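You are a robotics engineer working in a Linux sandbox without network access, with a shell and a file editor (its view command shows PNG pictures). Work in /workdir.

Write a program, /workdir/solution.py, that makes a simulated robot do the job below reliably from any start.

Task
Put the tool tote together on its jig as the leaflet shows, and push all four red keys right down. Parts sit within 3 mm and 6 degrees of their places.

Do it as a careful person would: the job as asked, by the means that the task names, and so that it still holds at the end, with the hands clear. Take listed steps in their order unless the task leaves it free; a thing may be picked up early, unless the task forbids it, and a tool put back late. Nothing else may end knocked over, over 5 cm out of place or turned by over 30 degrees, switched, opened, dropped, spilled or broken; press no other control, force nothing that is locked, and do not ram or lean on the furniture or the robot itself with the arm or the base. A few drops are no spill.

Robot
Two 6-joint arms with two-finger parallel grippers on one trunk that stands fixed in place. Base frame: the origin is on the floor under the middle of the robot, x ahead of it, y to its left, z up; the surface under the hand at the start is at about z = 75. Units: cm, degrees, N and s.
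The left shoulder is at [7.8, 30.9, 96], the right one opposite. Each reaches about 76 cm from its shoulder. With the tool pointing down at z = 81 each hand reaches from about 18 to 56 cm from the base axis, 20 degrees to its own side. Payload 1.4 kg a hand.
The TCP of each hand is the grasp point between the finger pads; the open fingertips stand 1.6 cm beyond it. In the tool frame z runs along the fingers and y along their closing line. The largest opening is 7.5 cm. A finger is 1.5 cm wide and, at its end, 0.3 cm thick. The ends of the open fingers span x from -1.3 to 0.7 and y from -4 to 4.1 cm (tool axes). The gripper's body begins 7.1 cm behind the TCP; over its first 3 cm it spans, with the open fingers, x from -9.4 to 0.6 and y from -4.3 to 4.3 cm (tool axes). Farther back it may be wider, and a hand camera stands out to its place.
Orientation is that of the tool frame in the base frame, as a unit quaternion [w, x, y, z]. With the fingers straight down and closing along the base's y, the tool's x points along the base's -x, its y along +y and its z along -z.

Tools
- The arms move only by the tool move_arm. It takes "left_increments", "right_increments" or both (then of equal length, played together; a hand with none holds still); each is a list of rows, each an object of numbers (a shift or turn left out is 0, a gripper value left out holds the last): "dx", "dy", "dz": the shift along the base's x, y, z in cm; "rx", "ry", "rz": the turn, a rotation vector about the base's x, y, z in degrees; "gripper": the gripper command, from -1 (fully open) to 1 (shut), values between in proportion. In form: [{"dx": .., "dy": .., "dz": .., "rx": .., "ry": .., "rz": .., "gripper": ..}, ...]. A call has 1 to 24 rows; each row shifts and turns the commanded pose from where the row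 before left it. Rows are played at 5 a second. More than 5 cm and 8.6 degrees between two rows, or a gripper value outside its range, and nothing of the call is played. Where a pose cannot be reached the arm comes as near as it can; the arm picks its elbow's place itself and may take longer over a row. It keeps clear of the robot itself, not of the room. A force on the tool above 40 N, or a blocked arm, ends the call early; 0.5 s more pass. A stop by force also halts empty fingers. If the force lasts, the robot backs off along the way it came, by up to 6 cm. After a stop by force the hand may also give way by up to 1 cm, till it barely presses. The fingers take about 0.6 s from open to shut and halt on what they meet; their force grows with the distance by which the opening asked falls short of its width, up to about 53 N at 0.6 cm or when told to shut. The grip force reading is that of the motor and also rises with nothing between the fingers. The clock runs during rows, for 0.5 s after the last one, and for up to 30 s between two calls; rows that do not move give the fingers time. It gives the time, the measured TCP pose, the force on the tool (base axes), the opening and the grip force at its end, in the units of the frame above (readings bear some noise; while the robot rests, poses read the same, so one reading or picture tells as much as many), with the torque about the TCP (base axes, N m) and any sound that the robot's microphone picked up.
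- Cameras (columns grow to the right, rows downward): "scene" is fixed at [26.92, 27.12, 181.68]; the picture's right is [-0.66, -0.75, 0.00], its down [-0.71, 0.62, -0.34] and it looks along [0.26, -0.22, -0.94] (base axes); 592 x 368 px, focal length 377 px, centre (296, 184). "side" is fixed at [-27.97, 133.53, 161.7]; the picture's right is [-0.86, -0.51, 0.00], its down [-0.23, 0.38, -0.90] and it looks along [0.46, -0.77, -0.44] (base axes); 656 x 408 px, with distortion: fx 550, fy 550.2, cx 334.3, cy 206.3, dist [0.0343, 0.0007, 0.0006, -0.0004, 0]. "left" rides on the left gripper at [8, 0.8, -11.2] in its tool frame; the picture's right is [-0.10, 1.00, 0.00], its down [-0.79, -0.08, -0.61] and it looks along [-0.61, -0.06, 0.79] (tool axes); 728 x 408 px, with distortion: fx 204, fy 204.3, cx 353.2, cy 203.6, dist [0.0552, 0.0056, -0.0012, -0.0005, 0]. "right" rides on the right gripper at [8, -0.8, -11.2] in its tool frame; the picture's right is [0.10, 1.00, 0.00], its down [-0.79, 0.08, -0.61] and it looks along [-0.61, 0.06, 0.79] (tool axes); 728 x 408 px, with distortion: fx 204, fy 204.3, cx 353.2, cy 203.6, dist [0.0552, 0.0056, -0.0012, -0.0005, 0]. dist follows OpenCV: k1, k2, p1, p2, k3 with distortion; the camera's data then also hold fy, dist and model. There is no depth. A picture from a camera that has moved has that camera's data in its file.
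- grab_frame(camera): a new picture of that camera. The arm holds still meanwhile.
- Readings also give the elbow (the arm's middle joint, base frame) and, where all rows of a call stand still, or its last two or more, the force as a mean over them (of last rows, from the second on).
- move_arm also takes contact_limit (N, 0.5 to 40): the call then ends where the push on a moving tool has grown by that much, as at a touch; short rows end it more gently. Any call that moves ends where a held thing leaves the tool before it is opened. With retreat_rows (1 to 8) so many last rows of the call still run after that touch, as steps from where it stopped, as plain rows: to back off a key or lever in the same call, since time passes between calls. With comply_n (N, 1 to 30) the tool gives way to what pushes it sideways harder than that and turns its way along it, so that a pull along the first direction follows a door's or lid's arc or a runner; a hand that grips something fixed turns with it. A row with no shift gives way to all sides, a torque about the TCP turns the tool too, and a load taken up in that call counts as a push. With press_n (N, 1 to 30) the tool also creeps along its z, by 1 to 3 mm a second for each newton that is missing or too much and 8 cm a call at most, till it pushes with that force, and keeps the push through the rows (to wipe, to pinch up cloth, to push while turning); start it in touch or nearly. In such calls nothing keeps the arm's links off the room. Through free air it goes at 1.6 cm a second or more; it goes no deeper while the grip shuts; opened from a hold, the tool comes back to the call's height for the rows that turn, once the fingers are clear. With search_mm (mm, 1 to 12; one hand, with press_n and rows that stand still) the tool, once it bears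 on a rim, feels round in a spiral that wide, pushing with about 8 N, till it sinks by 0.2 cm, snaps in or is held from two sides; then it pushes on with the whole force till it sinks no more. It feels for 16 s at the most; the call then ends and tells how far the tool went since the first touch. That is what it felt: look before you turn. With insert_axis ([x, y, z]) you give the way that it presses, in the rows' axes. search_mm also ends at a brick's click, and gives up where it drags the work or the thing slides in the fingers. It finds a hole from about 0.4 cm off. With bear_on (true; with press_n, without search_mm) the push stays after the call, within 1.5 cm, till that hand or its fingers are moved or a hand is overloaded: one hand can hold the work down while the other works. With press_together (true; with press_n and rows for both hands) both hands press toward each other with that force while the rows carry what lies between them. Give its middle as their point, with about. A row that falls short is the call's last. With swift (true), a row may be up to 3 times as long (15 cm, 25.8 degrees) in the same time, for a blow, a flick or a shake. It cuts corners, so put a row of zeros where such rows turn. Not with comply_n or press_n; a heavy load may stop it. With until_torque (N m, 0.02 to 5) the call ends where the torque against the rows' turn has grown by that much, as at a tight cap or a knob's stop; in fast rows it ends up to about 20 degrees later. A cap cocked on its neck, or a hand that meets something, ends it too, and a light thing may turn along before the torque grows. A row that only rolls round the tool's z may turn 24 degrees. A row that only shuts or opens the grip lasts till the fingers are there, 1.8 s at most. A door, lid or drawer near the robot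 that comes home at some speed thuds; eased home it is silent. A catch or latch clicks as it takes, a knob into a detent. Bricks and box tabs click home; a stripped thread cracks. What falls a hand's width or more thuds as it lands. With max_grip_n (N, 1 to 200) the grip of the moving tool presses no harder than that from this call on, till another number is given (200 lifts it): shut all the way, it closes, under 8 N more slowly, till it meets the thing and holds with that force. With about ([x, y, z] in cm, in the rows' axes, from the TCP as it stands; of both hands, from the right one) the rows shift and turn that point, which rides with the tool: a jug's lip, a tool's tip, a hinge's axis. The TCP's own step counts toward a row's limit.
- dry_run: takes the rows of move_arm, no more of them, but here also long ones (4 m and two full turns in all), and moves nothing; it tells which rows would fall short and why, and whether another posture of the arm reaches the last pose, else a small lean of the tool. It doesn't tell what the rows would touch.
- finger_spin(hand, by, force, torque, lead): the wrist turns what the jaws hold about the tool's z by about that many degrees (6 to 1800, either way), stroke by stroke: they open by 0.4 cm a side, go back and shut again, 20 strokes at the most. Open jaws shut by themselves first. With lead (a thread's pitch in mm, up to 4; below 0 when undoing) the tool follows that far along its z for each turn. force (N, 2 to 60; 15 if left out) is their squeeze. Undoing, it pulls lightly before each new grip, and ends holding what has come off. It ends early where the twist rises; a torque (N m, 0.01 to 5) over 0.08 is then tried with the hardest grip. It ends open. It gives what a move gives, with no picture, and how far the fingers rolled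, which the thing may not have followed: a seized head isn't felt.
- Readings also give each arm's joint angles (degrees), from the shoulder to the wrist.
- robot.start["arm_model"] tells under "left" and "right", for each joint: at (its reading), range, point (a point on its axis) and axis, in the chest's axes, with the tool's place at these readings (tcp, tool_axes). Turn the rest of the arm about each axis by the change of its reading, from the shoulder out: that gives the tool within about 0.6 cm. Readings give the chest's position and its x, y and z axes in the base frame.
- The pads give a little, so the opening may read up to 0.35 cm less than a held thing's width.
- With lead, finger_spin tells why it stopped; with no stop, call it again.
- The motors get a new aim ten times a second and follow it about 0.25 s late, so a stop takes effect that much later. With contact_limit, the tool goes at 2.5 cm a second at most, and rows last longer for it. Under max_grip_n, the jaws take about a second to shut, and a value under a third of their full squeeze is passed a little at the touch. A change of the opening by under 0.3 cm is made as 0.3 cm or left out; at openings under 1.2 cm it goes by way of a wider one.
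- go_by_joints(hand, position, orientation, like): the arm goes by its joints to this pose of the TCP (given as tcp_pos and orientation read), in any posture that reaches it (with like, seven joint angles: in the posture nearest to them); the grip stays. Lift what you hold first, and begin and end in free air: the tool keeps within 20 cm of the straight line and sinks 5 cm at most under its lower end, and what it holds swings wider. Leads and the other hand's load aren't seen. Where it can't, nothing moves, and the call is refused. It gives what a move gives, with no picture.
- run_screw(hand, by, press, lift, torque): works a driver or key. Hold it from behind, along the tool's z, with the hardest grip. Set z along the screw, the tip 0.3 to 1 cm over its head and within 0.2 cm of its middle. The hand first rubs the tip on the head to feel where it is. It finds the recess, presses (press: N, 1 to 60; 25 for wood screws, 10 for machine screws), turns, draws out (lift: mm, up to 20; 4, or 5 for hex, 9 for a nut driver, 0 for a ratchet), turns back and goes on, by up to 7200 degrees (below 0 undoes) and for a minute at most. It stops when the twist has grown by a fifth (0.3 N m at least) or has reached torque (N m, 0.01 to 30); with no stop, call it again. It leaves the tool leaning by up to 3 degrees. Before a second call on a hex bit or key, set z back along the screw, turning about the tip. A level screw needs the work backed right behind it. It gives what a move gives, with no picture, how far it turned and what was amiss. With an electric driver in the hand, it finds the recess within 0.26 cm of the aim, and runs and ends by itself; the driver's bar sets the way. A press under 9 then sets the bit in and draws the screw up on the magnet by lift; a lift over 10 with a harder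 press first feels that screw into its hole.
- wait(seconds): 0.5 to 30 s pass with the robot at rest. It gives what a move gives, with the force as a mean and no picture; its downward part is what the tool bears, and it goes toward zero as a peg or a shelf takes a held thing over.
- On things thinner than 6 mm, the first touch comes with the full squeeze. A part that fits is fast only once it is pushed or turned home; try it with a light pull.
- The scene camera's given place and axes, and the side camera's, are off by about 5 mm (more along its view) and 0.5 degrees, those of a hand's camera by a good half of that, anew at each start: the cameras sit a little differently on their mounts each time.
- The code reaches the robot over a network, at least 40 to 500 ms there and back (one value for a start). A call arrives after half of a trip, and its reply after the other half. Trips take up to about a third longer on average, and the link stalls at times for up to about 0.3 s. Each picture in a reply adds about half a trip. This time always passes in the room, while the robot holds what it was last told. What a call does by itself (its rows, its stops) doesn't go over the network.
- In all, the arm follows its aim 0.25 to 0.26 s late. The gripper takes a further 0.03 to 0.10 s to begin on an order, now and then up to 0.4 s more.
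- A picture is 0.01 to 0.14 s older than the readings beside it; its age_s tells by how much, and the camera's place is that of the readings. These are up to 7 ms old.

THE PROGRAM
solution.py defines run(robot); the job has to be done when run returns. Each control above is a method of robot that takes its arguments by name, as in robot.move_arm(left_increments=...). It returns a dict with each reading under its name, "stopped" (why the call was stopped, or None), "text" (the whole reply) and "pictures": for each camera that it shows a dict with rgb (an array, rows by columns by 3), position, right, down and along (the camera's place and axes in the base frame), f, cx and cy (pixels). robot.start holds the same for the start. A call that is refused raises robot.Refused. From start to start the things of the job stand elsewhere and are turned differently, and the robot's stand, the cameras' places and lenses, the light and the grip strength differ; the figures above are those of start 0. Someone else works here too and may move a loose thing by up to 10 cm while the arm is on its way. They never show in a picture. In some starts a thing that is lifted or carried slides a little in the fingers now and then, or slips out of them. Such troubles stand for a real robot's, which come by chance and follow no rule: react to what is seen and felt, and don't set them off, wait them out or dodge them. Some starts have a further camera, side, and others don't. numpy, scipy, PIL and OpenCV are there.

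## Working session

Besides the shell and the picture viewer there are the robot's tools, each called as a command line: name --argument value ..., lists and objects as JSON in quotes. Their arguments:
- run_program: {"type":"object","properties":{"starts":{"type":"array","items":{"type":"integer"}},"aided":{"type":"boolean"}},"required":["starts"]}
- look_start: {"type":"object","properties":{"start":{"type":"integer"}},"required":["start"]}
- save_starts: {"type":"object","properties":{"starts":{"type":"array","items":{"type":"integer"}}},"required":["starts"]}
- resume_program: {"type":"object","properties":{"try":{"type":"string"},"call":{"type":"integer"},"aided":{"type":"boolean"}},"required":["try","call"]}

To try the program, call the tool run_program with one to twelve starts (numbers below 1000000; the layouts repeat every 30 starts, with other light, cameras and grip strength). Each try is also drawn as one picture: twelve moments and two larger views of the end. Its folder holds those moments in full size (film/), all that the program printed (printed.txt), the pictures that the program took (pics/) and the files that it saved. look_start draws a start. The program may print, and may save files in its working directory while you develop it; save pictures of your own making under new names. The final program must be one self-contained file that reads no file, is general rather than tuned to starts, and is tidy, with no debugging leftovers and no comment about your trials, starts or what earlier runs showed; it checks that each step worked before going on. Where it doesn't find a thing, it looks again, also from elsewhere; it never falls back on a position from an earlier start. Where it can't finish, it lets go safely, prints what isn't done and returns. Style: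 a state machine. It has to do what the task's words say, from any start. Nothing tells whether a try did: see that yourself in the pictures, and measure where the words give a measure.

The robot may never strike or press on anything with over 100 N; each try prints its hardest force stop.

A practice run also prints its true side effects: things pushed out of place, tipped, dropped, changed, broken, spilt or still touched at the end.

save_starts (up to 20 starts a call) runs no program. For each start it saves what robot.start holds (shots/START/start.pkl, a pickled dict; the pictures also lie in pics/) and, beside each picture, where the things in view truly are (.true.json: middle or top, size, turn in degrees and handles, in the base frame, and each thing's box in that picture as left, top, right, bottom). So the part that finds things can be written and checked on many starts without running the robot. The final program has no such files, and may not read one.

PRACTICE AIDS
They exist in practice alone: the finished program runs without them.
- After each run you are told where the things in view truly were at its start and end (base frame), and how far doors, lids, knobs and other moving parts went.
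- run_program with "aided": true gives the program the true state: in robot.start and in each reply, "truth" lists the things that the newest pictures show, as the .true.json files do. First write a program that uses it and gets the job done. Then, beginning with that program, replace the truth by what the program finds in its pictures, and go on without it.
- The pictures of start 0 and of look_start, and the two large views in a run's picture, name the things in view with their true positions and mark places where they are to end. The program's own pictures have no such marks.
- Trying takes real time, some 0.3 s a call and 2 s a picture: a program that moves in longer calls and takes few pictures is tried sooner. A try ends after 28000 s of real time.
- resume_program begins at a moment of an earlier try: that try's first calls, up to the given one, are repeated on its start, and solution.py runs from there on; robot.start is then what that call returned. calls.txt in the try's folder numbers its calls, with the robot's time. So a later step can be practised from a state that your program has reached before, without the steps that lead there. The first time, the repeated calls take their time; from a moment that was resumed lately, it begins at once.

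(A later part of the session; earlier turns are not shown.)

```bash
cd /workdir && cat src/45_leaflet.py src/60_plan.py
```

```text
# ---------------------------------------------------------------- what the leaflet asks for

CONTACT = shift(0.15, 0, 1.0)
SAME, HALF_TURN, QUARTER_TURN = np.eye(4), spin("z", np.pi), spin("z", np.pi / 2)
OVERTURN = spin("x", np.pi)


def centre_of(part):
    return part.pose @ shift((part.shape.low + part.shape.high) / 2)


def hold_at(spot, heading, lean, roll=0):
    """The tool whose pads meet at a spot."""
    return tool_at(spot, heading, lean, roll) @ inverse(CONTACT)


def lying(height, axis="x", angle=0):
    return shift(0, 0, height) @ spin(axis, angle * DEG)


def holds_from_above(rest, spots, headings, leans=(0, 15, 30), skews=((0, 0),)):
    """Holds on a part that lies on the board, with the fingertips just clear of the board.

    A skew turns the fingers off the part's axes: about the vertical, and to the side."""
    return tuple(inverse(rest) @ shift(*spot, 0.2 + 0.6 * (np.cos(lean * DEG) + abs(np.sin(lean * DEG))) + 0.022 * abs(tilt))
                 @ spin("z", (heading + turn) * DEG) @ spin("x", tilt * DEG) @ hold_at((0, 0, 0), 0, lean)
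                 for turn, tilt in skews for spot in spots for lean in leans for heading in headings)


def gripped_axis(hold):
    return np.abs(hold[:3, 1]).argmax()


def squared(hold):
    """The hold once the pads have centred and squared the part between them."""
    pads, axis = hold @ CONTACT, gripped_axis(hold)
    turn = Rotation.align_vectors(np.eye(3)[axis] * np.sign(pads[axis, 1]), pads[:3, 1])[0].as_matrix()
    return pose(turn @ pads[:3, :3], pads[:3, 3] * (np.arange(3) != axis)) @ inverse(CONTACT)


class Kind(NamedTuple):
    """Weight, the turns that leave such a part the same, the ways in which it can lie on the board
    with the likeliest first, and holds that serve to move it about."""
    weight: float
    turns: tuple
    rests: tuple
    lifts: tuple = ()


KEY_FLAT, KEY_ON_EDGE = lying(0.7, "x", 90), lying(1.1, "y", 90)
ANY_LEAN = (0, 15, 30, 42, -12, -24)
TURNED = ((20, 0), (-20, 0))
SKEWED = ((0, 0), *TURNED, *itertools.product((0, 20, -20), (14, -14)))
# Across the head, from end to end and across the shank; askew for a key that lies close to something.
KEY_LIFTS = (holds_from_above(KEY_FLAT, [(0, -1.3)], (90, -90), ANY_LEAN)
             + holds_from_above(lying(0.4, "y", 90), [(1.3, 0)], (0, 180), ANY_LEAN)
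             + holds_from_above(KEY_FLAT, [(0, 0)], (0, 180), ANY_LEAN)
             + holds_from_above(KEY_ON_EDGE, [(0, 0)], (90, -90), ANY_LEAN)
             + holds_from_above(KEY_FLAT, [(0, -2.1), (0, 1.2)], (90, -90), ANY_LEAN, SKEWED)
             + holds_from_above(KEY_FLAT, [(0, 0)], (0, 180), ANY_LEAN, TURNED)
             + holds_from_above(lying(0.4, "y", 90), [(2.0, 0)], (0, 180), ANY_LEAN, SKEWED)
             + holds_from_above(lying(0.7, "y", 90), [(-1.2, 0)], (0, 180), ANY_LEAN, SKEWED))
KINDS = dict(
    end=Kind(1.2, (SAME,), (lying(0.7, "x", 90), lying(0.7, "x", -90), SAME)),
    side=Kind(0.5, (SAME,), (lying(0.5, "x", 90), lying(0.5, "x", -90), SAME)),
    divider=Kind(0.2, (SAME, HALF_TURN), (lying(0.4, "x", 90), SAME)),
    handle=Kind(0.6, (SAME, HALF_TURN, OVERTURN, OVERTURN @ HALF_TURN), (lying(0.8), lying(1.1, "x", 90)),
                holds_from_above(lying(0.8), [(0, 0), (-4, 0), (-8, 0)], (0, 180))
                + holds_from_above(lying(0.4, "x", 90), [(0, 0), (-4, 0)], (0, 180))),
    key=Kind(0.05, (SAME, HALF_TURN), (KEY_FLAT, KEY_ON_EDGE), KEY_LIFTS))

HANDLE_END_HOLDS = [inverse(QUARTER_TURN) @ hold_at((0, 13.8, 0.1), -90, lean) for lean in (35, 28, 42, 20, 13)]


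class Fit(NamedTuple):
    """How far short of its place a part is once its hosts guide it, how far it can then be off its line,
    and how loosely it sits in the end."""
    entry: float
    play: float
    slack: np.ndarray


FITS = dict(end=Fit(4.2, 0.7, spread((0.05, 0.15, 0.01), (0.4, 0.1, 1.0))),
            key=Fit(1.8, 0.6, spread((0.04, 0.08, 0.3), (1.5, 0.5, 1.0))),
            side=Fit(7.3, 0.38, spread((0.06, 0.1, 0.12), (0.5, 0.8, 0.3))),
            divider=Fit(4.2, 0.45, spread((0.08, 0.08, 0.12), (0.8, 0.5, 0.8))),
            handle=Fit(24.5, 1.0, spread((0.06, 0.2, 0.04), (0.2, 1.0, 0.3))))


class Slot:
    """The place of one part in the tote: which hand fits it, by what way and with which holds,
    and the spots of the parts already there that take it."""

    def __init__(self, label, kind, sign, goal, way, tools, hosts):
        self.label, self.kind, self.sign, self.nominal, self.hosts = label, kind, sign, goal, hosts
        self.offsets = np.array(way, float)
        self.holds = [inverse(goal) @ tool for tool in tools]
        self.part, self.setbacks, self.relays, self.retouches = None, 0, 0, 0

    @property
    def goal(self):
        """Where the part belongs, given where its hosts truly are."""
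        spots = np.array([spot for _, spot in self.hosts], float)
        moves = np.array([carry(host.part.pose @ inverse(host.nominal), spot[None])[0] - spot
                          for (host, _), spot in zip(self.hosts, spots)])
        span = spots[-1] - spots[0]
        turn = np.cross(span, moves[-1] - moves[0]) / (span @ span + 1e-9)
        step = np.r_[moves.mean(0) * (1, 1, self.kind in ("key", "handle")), turn * (self.kind == "handle", 0, 1)]
        return shift(spots.mean(0)) @ twist(step) @ shift(-spots.mean(0)) @ self.nominal

    @property
    def way(self):
        return shift(self.offsets) @ self.goal

    @property
    def inward(self):
        return -np.sign(self.offsets[-2]) * np.eye(3)[np.abs(self.offsets[-2]).argmax()]

    def short_by(self, part):
        """How far a part still has to slide in."""
        return (self.goal - part.pose)[:3, 3] @ self.inward

    def astray(self, part):
        """Above 1 if a part is farther off the line into its place than it could be in there."""
        offset = apart(self.goal, part.pose)
        return max(np.abs(offset[:3] * (self.inward == 0)).max() / FITS[self.kind].play, np.linalg.norm(offset[3:]) / (12 * DEG))

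    def is_near(self, part):
        return self.astray(part) < 4 and -1 < self.short_by(part) < FITS[self.kind].entry + 5

    def has_taken(self, part):
        return self.astray(part) < 1 and -1 < self.short_by(part) < FITS[self.kind].entry + 0.25

    def seats(self, part):
        """Where else on its way in a part that was left there may have come to rest."""
        depths = np.unique(np.maximum(self.short_by(part) + np.array([-99, -1.2, -0.6, 0, 0.6, 1.2]), 0))
        return shift(np.outer(-depths, self.inward)) @ self.goal

    def drift(self):
        """How far the part has moved, along with its hosts, from its place on the jig."""
        return np.linalg.norm((self.part.pose - self.nominal)[:2, 3])

    def is_met(self, short=0.22):
        """Whether the part sits in its place, or at most so much short of it."""
        offset = apart(self.goal @ inverse(self.part.pose) @ centre_of(self.part), centre_of(self.part))
        return offset[:3] @ self.inward < short and np.linalg.norm(offset[:3]) < 0.6 and np.linalg.norm(offset[3:]) < 6 * DEG


def leaflet():
    """The slots in the order of the leaflet; sign is 1 for the left hand and -1 for the right."""
    names = {1: "left", -1: "right"}
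    bottom = Slot("bottom", "bottom", 1, SAME, [], [], [])

    def end(s):
        return Slot(f"{names[s]} end", "end", s, shift(0, s * END_Y, 0) @ (SAME if s > 0 else HALF_TURN),
                    [(0, 5.6 * s, 2.4), (0, 5.4 * s, 0), (0, 0, 0)],
                    [hold_at((-0.8, s * END_Y, 9), 0, lean) for lean in (35, 45, 25)], [(bottom, (0, 14 * s, 3))])

    def key(s, host, level):
        return Slot(f"{names[s]} key of the {host.label}", "key", s, shift(0, s * KEY_Y, level - KEY_NECK),
                    [(0, 0.4 * s, 4.2), (0, 0, 0)],
                    [hold_at((0, s * (KEY_Y + 0.3), level + 1.3), -90 * s, lean, 180) for lean in (45, 40, 50)],
                    [(host, (0, s * KEY_Y, level))])

    def side(name, s, y, grips):
        return Slot(f"{name} side", "side", -1, shift(s * SIDE_X, 0, FLOOR) @ spin("z", -s * np.pi / 2),
                    [(0, 0, 9), (0, 0, 4.6), (0, 0, 0)], [hold_at((s * SIDE_X, y, FLOOR + z), 90, lean) for z, lean in grips],
                    [(host, (s * SIDE_X, 10.5 * host.sign, 10)) for host in ends])

    def divider(s):
        return Slot(f"{names[s]} divider", "divider", 1, shift(0, s * DIVIDER_Y, FLOOR), [(0, 0, 6), (0, 0, 0)],
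                    [hold_at((x, s * DIVIDER_Y, FLOOR + z), 0, lean)
                     for x, z, lean in ((0, 3.6, 40), (0, 3.6, 48), (-1.2, 3.9, 55), (-2, 4.0, 55), (-1.6, 4.1, 62))],
                    [(host, (0.98 * host.nominal[0, 3], s * DIVIDER_Y, 8.8)) for host in sides])

    ends = [end(1), end(-1)]
    sides = [side("far", 1, 0, ((3.7, 60), (3.7, 58), (4.2, 66))), side("near", -1, -1, ((3.7, 32), (3.7, 40), (3.7, 50)))]
    handle = Slot("handle", "handle", 1, shift(0, 0, HANDLE_Z) @ QUARTER_TURN, [(0, 28.6, 0), (0, 12, 0)],
                  [hold_at((0, 2.4, HANDLE_Z + 0.2), -90, lean) for lean in (30, 22, 38, 15)],
                  [(host, (0, END_Y * host.sign, HANDLE_Z)) for host in ends])
    return [bottom, *ends, key(1, bottom, FLOOR), key(-1, bottom, FLOOR), *sides, divider(-1), divider(1),
            handle, key(1, handle, HANDLE_Z + 0.8), key(-1, handle, HANDLE_Z + 0.8)]

# ---------------------------------------------------------------- keeping clear of things

# Degrees by which an arm may swing across the robot's front to work down at the board.
MOST_SWING = 60
CROSSING_GAP = 1.8
# The x and z of the front edge of the plate that carries the arms.
TRUNK_EDGE = np.array([16, 85.5])


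class Grasp(NamedTuple):
    """A way to take a part: the turn under which it is seen, the tool's pose on it, and the opening."""
    merit: float
    arm: Arm
    part: Body
    turn: np.ndarray
    hold: np.ndarray
    opening: float


def gripped_width(part, hold):
    hold = squared(hold)
    pads = carry(hold, np.array(list(itertools.product((-0.3, 0.15, 0.6), [0], (0.3, 0.65, 1.0, 1.4)))))
    return sum(20 - part.shape.cast(pads - 20 * way, np.tile(way, (len(pads), 1)))[0].min()
               for way in (hold[:3, 1], -hold[:3, 1]))


def backed_off(tool, distance):
    """The tool drawn back, half along its fingers and half upward."""
    back = Z - 0.7 * tool[:3, 2]
    return shift(np.multiply.outer(distance, back / np.linalg.norm(back))) @ tool


class Planner:
    """Checks and finds ways for a hand, and for what it carries, among the known bodies."""

    def __init__(self, world):
        self.world, self.failed = world, []
        self.backdrop = Shape([box(17.5, 60, -90, 90, -BOARD_THICKNESS, 27)], "white", 50), SAME

    def arm_gaps(self, arm, angles, opening, ignore=(), load=None, more=()):
        """The least gap of the hand, its load, the wrist and the forearm in each posture; the board may come nearer."""
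        world = self.world
        points = hand_points(opening) if load is None else np.vstack([hand_points(opening), load])
        trunk = (carry(arm.flange(angles), points)[..., ::2] - TRUNK_EDGE).max(-1)
        frames = arm.base @ arm.chain(angles + arm.error(angles, arm.side))
        points = np.concatenate([carry(arm.place(angles), points), carry(frames[..., 4, :, :], drum_points())], -2)
        joints = frames[..., :3, 3]
        limbs = np.concatenate([np.linspace(joints[..., k, :], joints[..., k + 1, :], 5, axis=-2) for k in (2, 3)], -2)
        more, ignore = [*more, self.backdrop], [*ignore, world.fixed[0]]
        beside = (np.abs(points[..., :2] - BOARD_MIDDLE) - BOARD_REACH).max(-1)
        above = np.minimum(np.maximum(points[..., 2], beside), points[..., 2] + BOARD_THICKNESS)
        return np.min([world.gaps(points, ignore, 3.0, more).min(-1), above.min(-1) + 0.6, trunk.min(-1),
                       world.gaps(limbs, ignore, 8.0, more).min(-1) - 5], axis=0)

    def in_the_way(self, arm, tools=()):
        """The solids of the other arm and its load, where it is and at further poses."""
        other = arm.other
        return [solid for tool in (other.pose, *tools) for solid in self.world.arm_solids(other, tool)
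                + ([(other.held.shape, tool @ other.held.local)] if other.held else [])]

    def ladder(self, arm, foot, opening, load):
        """Postures that rise from a pose for as long as they stay clear, aslant if they must, and their gaps."""
        heights, ladders = np.arange(0, 26, 0.8), []
        rises = [np.outer(heights, Z + slant) for slant in (0 * Z, -0.3 * X, 0.3 * Y, -0.3 * Y, 0.3 * X, -foot[:3, 2])]
        for rise in [*rises, np.outer(heights, Z) - np.outer(np.minimum(heights, 2.4), Z + foot[:3, 2])]:
            rungs = arm.angles_for(shift(rise) @ foot)
            rungs = arm.eased_in(rungs, rungs[:1])
            gaps = self.arm_gaps(arm, rungs, opening, load=load, more=self.in_the_way(arm))
            ladders.append((rungs, gaps, min(gaps[0] - 0.2, 0.8) - np.minimum.accumulate(gaps)))
            if ladders[-1][2].max() < 0 and gaps.max() > CROSSING_GAP:
                break
        least = max(min(squeeze[5] for _, _, squeeze in ladders), 0) + 1e-6
        ladders = [(rungs[squeeze < min(least, 0.6)], gaps[squeeze < min(least, 0.6)]) for rungs, gaps, squeeze in ladders]
        return max(ladders, key=lambda ladder: (ladder[1].max() > CROSSING_GAP, len(ladder[1])))

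    def withdraw(self, arm):
        """Raises an empty hand off whatever it is at."""
        rungs = self.ladder(arm, arm.pose, arm.opening, np.zeros((0, 3)))[0][:6]
        if len(rungs) > 1:
            arm.sweep(rungs, 0.8)

    def objection(self, arm, postures):
        """What the robot would have against running through some postures."""
        postures = postures[np.unique(np.linspace(0, len(postures) - 1, 22).round().astype(int))]
        text = arm.robot.dry_run(**{arm.name + "_increments": arm.rows(postures, (99, 180))})["text"]
        return text if "would meet" in text else ""

    def crossings(self):
        """Heights at which to cross over, each with two bends to the path and the gap to keep: the plainest first."""
        levels, random = (-9, 3, 6, 9, 12, 15, 18, 21, 25, 30), np.random.default_rng(0)
        yield from ((level, np.zeros((2, 6)), CROSSING_GAP) for level in levels)
        for k in range(300):
            bends = random.normal(size=(2, 6)) * [[1], [0.5]] * (12, 20, 20, 20, 12, 12) * min(0.4 + k / 100, 1.5) * DEG
            yield random.choice(levels), bends, CROSSING_GAP if k < 150 else 1.0

    def travel(self, arm, goal, opening=None):
        """Takes the hand to a pose by the lowest way that is clear: up, across by the joints, and down."""
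        if arm.room(arm.angles_for(goal)) < -3:
            raise Setback(f"the {arm.name} arm cannot reach that far")
        load = carry(arm.held.local, arm.held.shape.outline) if arm.held else np.zeros((0, 3))
        widest, more, objections = max(arm.opening, opening or 0), self.in_the_way(arm), 0
        ladders = [self.ladder(arm, arm.pose, arm.opening, load), self.ladder(arm, goal, opening or arm.opening, load)]
        levels = [carry(arm.place(rungs), np.vstack([hand_points(widest), load]))[..., 2].min(1) for rungs, _ in ladders]
        for level, bends, margin in self.crossings():
            (up, up_gaps), (down, down_gaps) = [[column[:np.sum(heights < level) + 1] for column in ladder]
                                                for ladder, heights in zip(ladders, levels)]
            ends = np.array([up[-1], down[-1]])
            shares = np.linspace(0, 1, int((np.ptp(ends, axis=0).max() + 3 * np.abs(bends).max()) / (2 * DEG)) + 2)
            across = np.c_[1 - shares, shares] @ ends + np.sin(np.outer(shares, (np.pi, 2 * np.pi))) @ bends
            across = arm.eased_in(across, ends)
            gaps = self.arm_gaps(arm, across, widest, load=load, more=more)
            if gaps.min() > margin and objections < 20:
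                if not self.objection(arm, np.vstack([up[::3], across, down[::-3]])):
                    break
                objections += 1
        else:
            raise Setback(f"no clear way for the {arm.name} arm")
        for leg, gaps, width in ((up, up_gaps, None), (across, gaps, opening), (down[::-1], down_gaps, None)):
            if len(leg) > 1:
                arm.sweep(leg, 2.6 if gaps.min() > 1.5 else 1.3, width)

    def shown(self, arm, spots, tools, margin):
        """For each pose of an open hand, which spots lie within its picture and not behind its fingers."""
        eye, hand = arm.mount[:3, 3], self.world.hand_solids(arm, SAME, OPEN - margin / 25)
        free = np.isinf(cast(hand, eye, (carry(inverse(tools), spots) - eye).reshape(-1, 3))[0])
        return free.reshape(len(tools), -1) & arm.lens.contains(arm.lens.project(spots, tools @ arm.mount), margin)

    def vantage(self, arm, spots, toward, distance, busy=()):
        """A pose from which the camera sees the spots, as nearly as it can from the given side and
        distance, and clear of the poses that the other hand is about to take."""
        world, other = self.world, arm.other
        tools = np.array([tool_at((0, 0, 0), heading, lean)
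                          for heading in range(-90, 91, 15) for lean in range(-12, 61, 12)])
        sights = np.array([(across, -up, 1) for across in (-0.9, -0.45, 0, 0.45, 0.9) for up in (0.15, 0.55)])
        sights /= np.linalg.norm(sights, axis=1, keepdims=True)
        cameras, scales = tools @ arm.mount, np.array([1, 1.25, 1.55])[:, None, None]
        lines = sights @ np.swapaxes(cameras[:, :3, :3], 1, 2)
        eyes = spots.mean(0) - distance * scales[..., None] * lines
        tools = (shift(eyes - cameras[:, None, :3, 3]) @ tools[:, None]).reshape(-1, 4, 4)
        eyes, angles = eyes.reshape(-1, 3), arm.angles_for(tools)
        costs = np.arccos(np.clip(-lines @ toward / np.linalg.norm(toward), -1, 1)) + 0.6 * (scales - sights[:, 2])
        costs = costs.ravel() + 4 * (1 - self.shown(arm, spots, tools, 25).mean(1))
        costs += 0.08 * np.linalg.norm(angles - arm.angles, axis=1)
        order = np.argsort(costs)
        order = order[(arm.room(angles[order]) > 3) & (angles[order, 2] > LEAST_BEND + EASY_MARGIN[2])]
        more = self.in_the_way(arm, busy) if len(busy) else []
        solids = [body.solid for body in world.bodies] + (world.arm_solids(other) if len(busy) else [])
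        for batch in np.array_split(order, len(order) // 150 + 1):
            batch = batch[world.gaps(carry(tools[batch], hand_points(OPEN)[::11]), more=[*more, self.backdrop]).min(1) > 2.5]
            if not len(batch):
                continue
            sight = (spots - eyes[batch, None]).reshape(-1, 3)
            far = np.linalg.norm(sight, axis=1)
            hidden = cast(solids, np.repeat(eyes[batch], len(spots), 0), sight / far[:, None])[0] < far - 0.3
            hidden = hidden.reshape(len(batch), -1).mean(1)
            for k in np.argsort(costs[batch] + 3 * hidden)[:25]:
                if hidden[k] < 0.6 and self.arm_gaps(arm, angles[batch[k]], OPEN, more=more) > 2.2:
                    if not len(busy) or self.arms_pass(arm, angles[batch[k]], busy):
                        return tools[batch[k]]
        return None

    def arms_pass(self, arm, angles, busy):
        """Whether the robot lets an arm take a posture, with room to spare, and the other one its poses."""
        other = arm.other
        postures = np.vstack([other.angles, other.angles_for(busy)])
        forearms = [np.linspace(*np.moveaxis(which.joint_lines(at)[0][..., 2:4, :], -2, 0), 8).reshape(-1, 3)
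                    for which, at in ((arm, angles), (other, postures))]
        if cKDTree(forearms[0]).query(forearms[1])[0].min() < 20:
            return False
        own = arm.rows(np.linspace(arm.angles, angles + (3 * DEG * -arm.sign, 0, 0, 0, 0, 0), 8), (99, 180))
        theirs = other.rows(postures, (99, 180))
        reply = arm.robot.dry_run(**{arm.name + "_increments": own + [{}] * len(theirs),
                                     other.name + "_increments": [{}] * len(own) + theirs})
        return "other arm" not in reply["text"]

    def approach(self, part, hold):
        """How far the hand must back off from a hold to be clear of the part."""
        distances = np.arange(2, 9, 0.5)
        tips = carry(inverse(part.pose) @ backed_off(part.pose @ hold, distances), hand_points(0.0)[:40])
        clear = part.shape.distance(tips.reshape(-1, 3)).reshape(len(distances), -1).min(1) > 0.9
        return distances[np.argmax(clear)]

    def merit(self, arm, tools, opening, ignore):
        """From 0 to 1 by how easily the hand gets to these poses; below 0 if it does not."""
        angles = arm.angles_for(tools)
        room = (min(arm.room(angles).min(), MOST_SWING + (arm.sign * angles[..., 0]).min() / DEG) + 2) / 10
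        return room if room < 0 else min(room, (self.arm_gaps(arm, angles, opening, ignore).min() - 0.1) / 0.6, 1)

    def least_depth(self, arm, slot):
        """How far short of its place a held part must stop for the arm to keep off the other parts."""
        depths = np.arange(0, 2.1, 0.25)
        tools = shift(np.outer(-depths, slot.inward)) @ slot.goal @ inverse(arm.held.local)
        return depths[np.sum(self.arm_gaps(arm, arm.angles_for(tools[:-1]), arm.opening) < -0.1)]

    def blame(self, tool):
        """What speaks against a grasp for closing along the same line, or pointing the same way, as failed ones."""
        near = [other for other in self.failed if np.linalg.norm((tool - other)[:3, 3]) < 2]
        return sum((np.abs((tool * other)[:3, 1:3].sum(0)) > 0.94) @ (0.25, 0.1) for other in near)

    def grasps(self, arm, part, holds, place=None):
        """The ways to take a part where it is, or at another place, with one of the holds; the best first."""
        found = []
        for (rank, hold), turn in itertools.product(enumerate(holds), KINDS[part.name].turns):
            tool = (part.pose if place is None else place) @ turn @ hold
            if tool[2, 2] > -0.4 or abs(tool[2, 1]) > 0.6 or arm.room(arm.angles_for(tool)) < -2:
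                continue
            for slack, loss in ((2.2, 0), (1.4, 0.1), (0.8, 0.3)):
                opening = round(gripped_width(part, hold) + slack, 1)
                if not 0 < opening <= OPEN or part.shape.distance(carry(hold, hand_points(opening))).min() < 0.18:
                    break
                merit = self.merit(arm, backed_off(tool, np.linspace(0, self.approach(part, hold), 4)), opening, [part])
                if merit > 0:
                    loss += self.blame(tool) + 0.2 * rank / len(holds)
                    found.append(Grasp(merit - loss, arm, part, turn, hold, opening))
                if merit > 0.85:
                    break
            if sum(grasp.merit > 0.85 for grasp in found) > 7:
                break
        return sorted(found, key=lambda grasp: -grasp.merit)

    def free_places(self, part, sign):
        """Poses on free stretches of the board, the handiest for the arm on that side first."""
        rest = KINDS[part.name].rests[0]
        if part.name == "key":
            spots = [(x, y + 3 * sign) for x in (-13, -16.5) for y in (0, -5, 5, -10, 10)]
            headings = [-90 - sign * angle for angle in (20, -5, 50, 90, -45, 135, -90, 180)]
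        elif part.name == "handle":
            spots, headings = [(-2, 41), (-4, 39), (-1, 43), (-14.5, 8), (-17, 8), (-15, 0)], (0, 90, 70, 110)
        else:
            spots = itertools.product((-12, -6, 0, 6), sign * np.arange(-9, 43, 3))
            spots = sorted((spot for spot in spots if spot[0] < -10 or abs(spot[1]) > 19),
                           key=lambda spot: np.linalg.norm(spot - part.pose[:2, 3]))
            rest, headings = SAME, sorted((0, 180, 90, -90), key=lambda angle: -spin("z", angle * DEG)[:3, 0] @ part.pose[:3, 0])
        for heading, spot in itertools.product(headings, spots):
            place = shift(*spot, 0) @ spin("z", heading * DEG) @ rest
            points = carry(place, part.shape.outline)
            if (np.abs(points[:, :2] - BOARD_MIDDLE) < BOARD_REACH).all() and \
                    self.world.gaps(points, [part, self.world.fixed[0]]).min() > (2.5 if part.name == "key" else 1.0):
                yield place

    def handy_places(self, part, arm, holds):
        """The free places at which the arm could take a part with one of the holds."""
        return list(itertools.islice((place for place in self.free_places(part, arm.sign) if any(
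            grasp.merit > 0.6 for grasp in self.grasps(arm, part, holds, place))), 16))

    def setting_down(self, arm, part, hold, place, tilts, height=0.0):
        """The pose in which a hand can leave a part at a place, tilted about its length if it is to roll over."""
        opening = (arm.width if arm.held else gripped_width(part, hold)) + 0.8
        for turn, tilt in itertools.product(KINDS[part.name].turns, tilts):
            goal = place @ turn @ spin("z" if part.name == "key" else "x", tilt * DEG)
            goal = shift(0, 0, height - carry(goal, part.shape.points)[:, 2].min()) @ goal
            tools = backed_off(goal @ hold, np.array([0, 2, 4]))
            if tools[0, 2, 2] < -0.4 and self.merit(arm, tools, opening, [part]) > 0.4:
                return goal
        return None

    def relay(self, part, arm, holds):
        """A grasp on a part, and where to set it down so that the arm can then take it with one of the holds;
        failing that, so that it lies in the open and better turned."""
        lifts = [grasp for mover in self.world.arms for grasp in self.grasps(mover, part, KINDS[part.name].lifts or holds)]
        if not lifts:
            return None
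        handy, places = self.handy_places(part, arm, holds), list(self.free_places(part, arm.sign))
        tilts = (40, -40, 48, -48) if abs(part.pose[2, gripped_axis(holds[0])]) > 0.7 else (0,)
        plans = []
        for choice, loss in ((handy, 0), (places, 0.4)):
            for grasp in sorted(lifts, key=lambda grasp: -grasp.merit):
                if plans and grasp.merit - loss < plans[-1][0].merit:
                    break
                goals = (self.setting_down(grasp.arm, part, squared(grasp.hold), place, tilts) for place in choice)
                goal = next((goal for goal in goals if goal is not None), None)
                if goal is not None:
                    plans.append((grasp._replace(merit=grasp.merit - loss), goal))
        return plans[-1] if plans else None

    def plan(self, parts, arm, holds):
        """The best grasps on the parts, each with None, or with the place to set the part down at first."""
        plans = [(grasp, None) for part in parts for grasp in self.grasps(arm, part, holds)[:1]]
        if not any(grasp.merit > 0.55 for grasp, _ in plans):
            plans += filter(None, (self.relay(part, arm, holds) for part in parts))
        return plans

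    def obstacles(self, slot, shape):
        """The loose parts that lie where a part has to pass to get into its slot."""
        frames = np.concatenate([between(a, b, np.linspace(0, 1, 12)) for a, b in zip(slot.way, slot.way[1:])])
        swept = carry(frames, shape.outline).reshape(-1, 3)
        return [part for part in self.world.parts if part.known and not part.slot and not slot.has_taken(part)
                and part.shape.distance(carry(inverse(part.pose), swept)).min() < 0.7]
```

```bash
cd /workdir && cat src/70_skills.py; cat dev/margins.py dev/margins2.py; cat r.sh
```

```text
# ---------------------------------------------------------------- looking, taking and putting down

SEIZED = spread((0.05, 0.04, 0.05), (0.5, 0.5, 0.7))
SLIP = spread((0.06, 0.01, 0.06), (0.2, 0.8, 0.3))
NUDGED = spread((0.25, 0.25, 0.03), (0.7, 0.7, 4))
JOSTLED = spread((0.02, 0.02, 0.005), (0.15, 0.05, 0.1))
SHOVED = spread((0.02, 0.03, 0), (0, 0, 0.15))


def top_of(part):
    """Points spread over the upper half of a part."""
    spots = carry(part.pose, np.array(list(itertools.product(*np.linspace(part.shape.low, part.shape.high, 3).T))))
    return spots[spots[:, 2] > spots[:, 2].mean() + 0.2]


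def upright_at(part):
    return shift(centre_of(part)[:3, 3])


def broadside(part, arm):
    """The way from a part to where an arm's camera would see one of its gripped faces, from the front and above."""
    face = part.holder.pose[:3, 1]
    return face * np.sign(face @ (arm.pose - part.pose)[:3, 3]) + 0.6 * (Z - X)


def sway(*shifts):
    """Two small shifts to wiggle a part by."""
    return np.c_[np.array(shifts), np.zeros((2, 3))]


def rock(pivot, *turns):
    """Two small turns about a point to wiggle a part by."""
    return np.c_[np.cross(pivot, turns), np.array(turns)]


class Handling:
    """Single actions of the hands, each checked by the cameras."""

    def __init__(self, world):
        self.world, self.planner, self.observer = world, Planner(world), None

    def park(self, arm):
        """Takes an arm out of the way, and returns whether it got there."""
        with contextlib.suppress(Setback):
            if np.abs(arm.angles - arm.parked()).max() > 5 * DEG:
                self.planner.travel(arm, arm.place(arm.parked()))
            return True
        return False

    def go(self, arm, goal, opening=None):
        """Travels with one arm, once the other is out of the way."""
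        self.observer = None
        if not self.park(arm.other):
            self.park(arm)
            self.park(arm.other)
        self.planner.travel(arm, goal, opening)

    def post_observer(self, arm, tools, spots, toward, distance):
        """Brings the idle hand to where its camera sees the other one at work."""
        observer = arm.other
        tool = self.planner.vantage(observer, np.array(spots, float), np.array(toward), distance, tools)
        self.observer = None
        for _ in range(2):
            if tool is not None and self.observer is None:
                with contextlib.suppress(Setback):
                    self.planner.travel(observer, tool, OPEN)
                    self.observer = observer

    def find(self, arm, view, part, near=None):
        """Looks for a part in a picture, and keeps the pose whose silhouette and edges agree best."""
        world, part.known, part.guide = self.world, False, None
        before, outcomes = world.save(), []
        for place, merit in Finder(world, arm, view, part).candidates(near):
            world.assume(part, place, np.minimum(unrest(world, part, place), spread(0.4, 10)), place)
            world.absorb(arm, view)
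            if view.shares.get(part, merit - 0.2) > 0.35:
                outcomes.append((merit + 0.7 * view.shares.get(part, 0), world.save(), view.shares))
            world.restore(before)
        if outcomes:
            _, best, view.shares = max(outcomes, key=lambda outcome: outcome[0])
            world.restore(best)
        view.pose = arm.camera
        return part.known

    def observe(self, arm, fingers=False):
        """Looks, forgets loose parts that are gone from their places, and finds lost ones."""
        view = self.world.look(arm, fingers)
        if view.fit < POOR_FIT:
            return view
        for part in self.world.parts[1:]:
            if part.known and not part.holder and part.guide and view.shares.get(part, 1) < 0.6:
                self.world.recapture(arm, view, part, spread(0.08 + 0.2 * np.abs(part.guide.inward), 2),
                                     upright_at(part), part.guide.seats(part))
            if part.known and not part.holder and not part.slot and np.linalg.norm(part.pose[:3, 3] - view.pose[:3, 3]) < 35:
                part.known = not self.world.is_gone(arm, view, part)
        for kind in KINDS:
            lost = [part for part in self.world.parts if part.name == kind and not part.known]
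            while lost and self.find(arm, view, lost[0]):
                lost.pop(0)
        return view

    def look_at(self, arm, spots, toward, distance):
        tool = self.planner.vantage(arm, spots, toward, distance)
        if tool is not None:
            self.go(arm, tool, OPEN)
        return self.observe(arm)

    def review(self, arm):
        """Draws an empty hand back, and looks at what it has left behind."""
        with contextlib.suppress(Setback):
            self.planner.withdraw(arm)
        return [self.observe(eye) for eye in (arm, self.observer) if eye]

    def inspect(self, arm, part):
        """Looks closely at a loose part from above and works out anew how it lies, until all of it is in view."""
        face = part.pose[:3, 1] * (1, 1, 0) * (not KINDS[part.name].lifts)
        for aside in (0 * Z, -0.4 * X, 0.4 * Y):
            middle, spots = centre_of(part)[:3, 3], top_of(part)
            toward = Z + aside + face * np.sign(face @ (arm.base[:3, 3] + 30 * arm.sign * Y - middle))
            tool = self.planner.vantage(arm, spots, toward, 15 + 0.25 * np.ptp(spots, axis=0).max())
            if tool is None:
                continue
            self.go(arm, tool, OPEN)
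            part.known = False
            view = self.world.look(arm)
            if not self.find(arm, view, part, middle):
                part.known = True
                if self.world.is_gone(arm, view, part):
                    part.known = False
                    raise Setback(f"the {part.name} is no longer where it was")
            elif self.planner.shown(arm, top_of(part), arm.pose[None], 6).all() and view.shares.get(part, 0) > 0.6:
                return

    def confirm(self, arm, part):
        """Makes sure that a part still is where the hand is going."""
        before = part.pose
        self.world.loosen([part], 0.1 * NUDGED, upright_at(part))
        view = self.observe(arm)
        if not part.known or np.abs(apart(part.pose, before) / spread(1.0, 20)).max() > 1:
            raise Setback(f"the {part.name} is no longer where it was")
        return view

    def take(self, grasp):
        _, arm, part, turn, hold, opening = grasp
        self.world.relabel(part, turn)
        self.planner.failed.append(part.pose @ hold)
        self.go(arm, backed_off(part.pose @ hold, self.planner.approach(part, hold)), opening)
        self.confirm(arm, part)
        arm.settle(backed_off(part.pose @ hold, self.planner.approach(part, hold)), 0.2, 1.5, tries=2)
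        self.seize(arm, part, hold)
        self.planner.failed.pop()

    def seize(self, arm, part, hold):
        """Moves the open fingers straight to a hold and shuts them."""
        arm.slide(part.pose @ hold, 0.8)
        if np.linalg.norm(arm.miss(part.pose @ hold)[:3]) > 0.6:
            raise Setback(f"something keeps the fingers from the {part.name}")
        self.confirm(arm, part)
        arm.settle(part.pose @ hold, 0.1, 1.0, CONTACT[:3, 3], 3)
        opening = arm.opening
        arm.grip(0)
        if abs(arm.opening - gripped_width(part, hold) + 0.1) > 0.3:
            part.known = arm.opening > 0.3
            arm.grip(opening)
            self.world.loosen([part], NUDGED, upright_at(part))
            raise Setback(f"the fingers did not close on the {part.name}")
        self.world.assume(part, arm.pose @ inverse(squared(inverse(part.pose) @ arm.pose)), SEIZED, arm.pose @ CONTACT, arm)
        arm.held, arm.width = part, arm.opening

    def lift(self, arm):
        arm.held.last_rest, arm.held.guide = arm.held.pose, None
        arm.slide(shift(0, 0, 2.2) @ arm.pose, 0.6)
        self.watch(arm)

    def has_lost(self, arm):
        """Whether the part has slipped out of the fingers; unless a slot keeps it, it counts as lost near the hand."""
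        part = arm.held
        if part and arm.opening < arm.width - 0.5:
            self.world.assume(part, part.pose, spread(0.2, 2))
            arm.held, part.known = None, part.guide is not None and part.guide.has_taken(part)
        return part is not arm.held

    def watch(self, arm):
        """Measures how the part sits in the fingers."""
        part, before = arm.held, arm.held.local
        if self.has_lost(arm):
            raise Setback(f"the {part.name} slipped out of the fingers")
        tote = [fitted for fitted in self.world.parts if fitted.slot]
        self.world.loosen(tote, SHOVED)
        for fitted in tote:
            self.world.loosen([fitted], JOSTLED)
        self.world.loosen([part], SLIP * (1 if self.observer else 0.3), arm.pose @ CONTACT)
        eye = self.observer or arm
        view = self.observe(eye)
        share = view.shares.get(part, 1)
        if share < (0.65 if self.observer or part.name == "key" else 0.3 * (part.name == "end")):
            found = Finder(self.world, eye, view, part).candidates(centre_of(part)[:3, 3]) if share < 0.4 else []
            self.world.recapture(eye, view, part, KEY_SLID if part.name == "key" else SLID, arm.pose @ CONTACT,
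                                 [place for place, _ in found])
        if self.observer:
            self.observe(arm)
        if np.abs(apart(inverse(part.local) @ CONTACT, inverse(before) @ CONTACT) / spread(1.5, 15)).max() > 1:
            raise Setback(f"the {part.name} has slid in the fingers")

    def offset(self, arm, goal, spot=(0, 0, 0)):
        """What is left to go for a spot of the held part: shift and turn."""
        return apart(goal @ shift(spot), arm.held.pose @ shift(spot))

    def move(self, arm, goal, pace=0.8, touching=False):
        arm.slide(goal @ inverse(arm.held.local), pace, touching)

    def bring(self, arm, goal, shifts, turns=0.7, spot=(0, 0, 0)):
        """Brings the held part to a pose in free air, until the pictures show it there."""
        for _ in range(3):
            local = arm.held.local
            arm.settle(goal @ inverse(local), shifts, turns, carry(local, np.array([spot]))[0])
            self.watch(arm)
            if (np.abs(self.offset(arm, goal, spot)) < 1.3 * spread(shifts, turns)).all():
                return True
        return False

    def stroke(self, arm, start, end, spot, force, wiggle=None):
        """Moves the held part from one pose to another, while in touch, and wiggles a spot of it if asked."""
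        count = 12 if wiggle is not None else rows_for([start, end], 0.25) + 1
        frames = between(start, end, np.minimum(np.arange(1, count + 1) / (count - 1), 1))
        if wiggle is not None:
            phase = np.arange(1, count + 1) / count * 2 * np.pi
            steps = np.outer(np.sin(2 * phase), wiggle[0]) + np.outer(np.sin(3 * phase), wiggle[1])
            frames = twist(steps) @ frames
        path = arm.angles_for(frames @ inverse(arm.held.local))
        arm.follow(path, True, lead=arm.give(path, force, carry(arm.held.local, np.array([spot]))[0]))

    def insert(self, arm, slot, aside, spot, depth, stride, most, wiggle):
        """Slides the held part into a slot until a spot of it is within a depth of its place, or it sticks or strays.

        Where it sticks, the push grows up to the most and the part is wiggled; on the rim it is also led back to the line.
        """
        goal, way, arm.held.guide = shift(aside) @ slot.goal, slot.inward, slot
        force, left = 0.0, self.offset(arm, goal, spot)[:3] @ way
        while left > depth and force <= most and slot.astray(arm.held) < 1.3:
            step = min(left - depth + 0.15, stride)
            self.stroke(arm, shift(-left * way) @ goal, shift((step - left) * way) @ goal, spot, force * way,
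                        wiggle * min(0.8 + 0.2 * force, 1.6) if force else None)
            before, left = left, self.offset(arm, goal, spot)[:3] @ way
            force = max(force - 1.0, 0) if before - left > 0.4 * step else force + 1.0
            drift = self.offset(arm, shift(aside) @ slot.goal, spot)[:3] * (way == 0)
            goal = shift(np.clip(0.5 * drift, -0.12, 0.12)) @ goal if left > FITS[slot.kind].entry and force else shift(aside) @ slot.goal

    def let_go(self, arm, slack=1.2):
        part = arm.held
        arm.grip(arm.width + slack)
        self.world.assume(part, part.pose, spread(0.15, 2), upright_at(part))
        arm.held = None

    def set_down(self, arm, place):
        part, arm.held.guide = arm.held, None
        self.go(arm, shift(0, 0, 1.5) @ place @ inverse(part.local))
        self.watch(arm)
        self.bring(arm, shift(0, 0, 0.6) @ place, 0.25, 2)
        self.move(arm, shift(0, 0, -0.05) @ place, touching=True)
        self.let_go(arm, 0.8)
        return part

    def shut_empty(self, arm):
        opening = arm.opening
        arm.grip(0)
        if arm.opening > 0.3:
            arm.grip(opening)
            raise Setback("something is between the fingers")

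    def press(self, arm, tool, spot, direction, forces):
        """Pushes with the shut fingertips, from a pose in touch, with one force after the other."""
        angles = arm.angles_for(tool)
        leads = np.array([arm.give(angles, force * direction, spot) for force in forces])
        arm.follow(np.tile(angles, (len(forces), 1)), True, lead=leads)
import os; os.environ['OMP_NUM_THREADS']='1'
import sys,re; sys.path.insert(0,'dev')
from ck import *
import tote as T
class R: start=pickle.load(open('shots/0/start.pkl','rb'))
def samples():
    if os.path.exists('dev/arms.pkl'): return pickle.load(open('dev/arms.pkl','rb'))
    out={}
    for d in sorted(glob.glob('runs/0[4-7]*')):
        fs=sorted(glob.glob(d+'/C/*.pkl'))
        if not fs or int(fs[-1][-8:-4])<500: continue
        try: job,name,n,B=pickle.load(open(fs[-1],'rb'))
        except Exception: continue
        if B is None: continue
        out[d.split('start')[1]]=[(apart(shift(B)@a.base,SAME),apart(a.fingers,SAME),a.errors*np.array([1,1,1,0])[:,None],B) for a in job.world.arms]
    pickle.dump(out,open('dev/arms.pkl','wb')); return out
PLACES=[(51.5,-12),(51.5,-7),(51.5,3),(46.5,-2),(51.5,-2)]
def make(s,k,B):
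    job=Job(R)
    for a,(b,f,e,_) in zip(job.world.arms,s):
        D=twist(k*np.r_[0,0,0,b[3:]]); D[:3,3]=k*b[:3]
        a.base=shift(-B[0],-B[1],-76.1)@D; F=twist(k*np.r_[0,0,0,f[3:]]); F[:3,3]=k*f[:3]; a.fingers=F; a.errors=k*e; a.angles=a.parked(); a.refresh()
    return job
def test(job):
    P,w,out=job.planner,job.world,{}
    for slot in job.slots[1:]:
        job.slot=slot; arm=job.arm
        way=shift(slot.offsets)@slot.nominal
        m=[P.merit(arm,way@h,0.0,w.parts) for h in slot.holds]; out[slot.label+' way']=max(m)
        parts=[p for p in w.parts if p.name==slot.kind and not p.slot]; part=parts[0]
        if slot.kind in ('end','side','divider'):
            plans=[g for p in parts for g in P.grasps(arm,p,job.holds_for(slot))[:1]]
            out[slot.label+' take']=max([g.merit+1 for g in plans],default=0)-1
            if plans:
                g=max(plans,key=lambda g:g.merit); part=g.part
                lift=shift(0,0,2.2)@part.pose@g.turn@g.hold; out[slot.label+' lift']=(arm.room(arm.angles_for(lift))+3)/10
                out[slot.label+' chosen']=(arm.room(arm.angles_for(way@g.hold)).min()+3)/10
        if slot.kind=='handle':
            ok=[]
            for y,yaw,pitch in ((10.9,-2,1.3),(10.9,2,0),(10.5,0,0)):
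                w.assume(part,shift(0,y,0)@slot.nominal@spin('z',yaw*DEG)@spin('y',pitch*DEG),spread(0.1,1))
                g=job.grasp_in_place(slot,part); ok.append(g.merit if g else -1)
                if g and g.hold[0,3]<11:
                    w.assume(part,shift(0,13.2-(g.hold@CONTACT)[0,3],0)@slot.nominal@spin('z',yaw*DEG)@spin('x',-pitch*DEG),spread(0.1,1))
                    g=job.grasp_in_place(slot,part); ok.append(g.merit if g and g.hold[0,3]>11 else -1)
            out['handle regrip']=min(ok)
        w.assume(part,slot.nominal,spread(0.1,1)); part.slot,slot.part=slot,part
        if slot.kind=='key':
            s=slot.sign; top=carry(part.pose,np.array([(0,0,2.6)]))[0]
            tools=[tool_at(top+0.3*s*Y,-90*s,l,180)@shift(0.4,0,-1.5) for l in (8,15,22,30,40)]
            tool=max(tools,key=lambda t:min(arm.room(arm.angles_for(shift(0,0,1.5)@t)),2))
            out[slot.label+' seat']=(arm.room(arm.angles_for(shift(0,0.3*s,2.2)@tool))+3)/10
    return out
if __name__=='__main__':
    S=samples(); print(len(S)); keys=sorted(S,key=int)[int(sys.argv[2])::2]; k=float(sys.argv[1]); res={}
    for n in keys:
        for B in PLACES: res[n,B]=test(make(S[n],k,B))
    pickle.dump(res,open(f'/tmp/marg_{k}_{sys.argv[2]}.pkl','wb'))
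import pickle,glob,sys,numpy as np
for k in sys.argv[1:]:
    res={}
    for f in glob.glob(f'/tmp/marg_{k}_*.pkl'): res.update(pickle.load(open(f,'rb')))
    print('scale',k,len(res))
    for key in dict.fromkeys(x for r in res.values() for x in r):
        v={c:r[key] for c,r in res.items() if key in r}; a=np.array(list(v.values()))
        if a.min()<0.15: print('  %-32s min %.2f  n<=0: %d  n<0.15: %d'%(key,a.min(),(a<=0).sum(),(a<0.15).sum()),[c for c in sorted(v,key=v.get)[:4]])
#!/bin/bash
# r.sh RUN CALL 'stop expression'  -> writes the dev stub
cd /workdir; python dev/build.py
R=None; [ "$1" != "-" ] && R="('$1',$2)"
cat > solution.py <<F
import os; os.environ['OMP_NUM_THREADS']='1'; os.environ['OPENBLAS_NUM_THREADS']='1'
import sys; sys.path.insert(0,'/workdir/dev')
from dbg import *
def run(robot):
    drive(robot,$R,lambda j,s:${3:-False})
F
python -c "
import sys; sys.path.insert(0,'dev')
import dbg"
```

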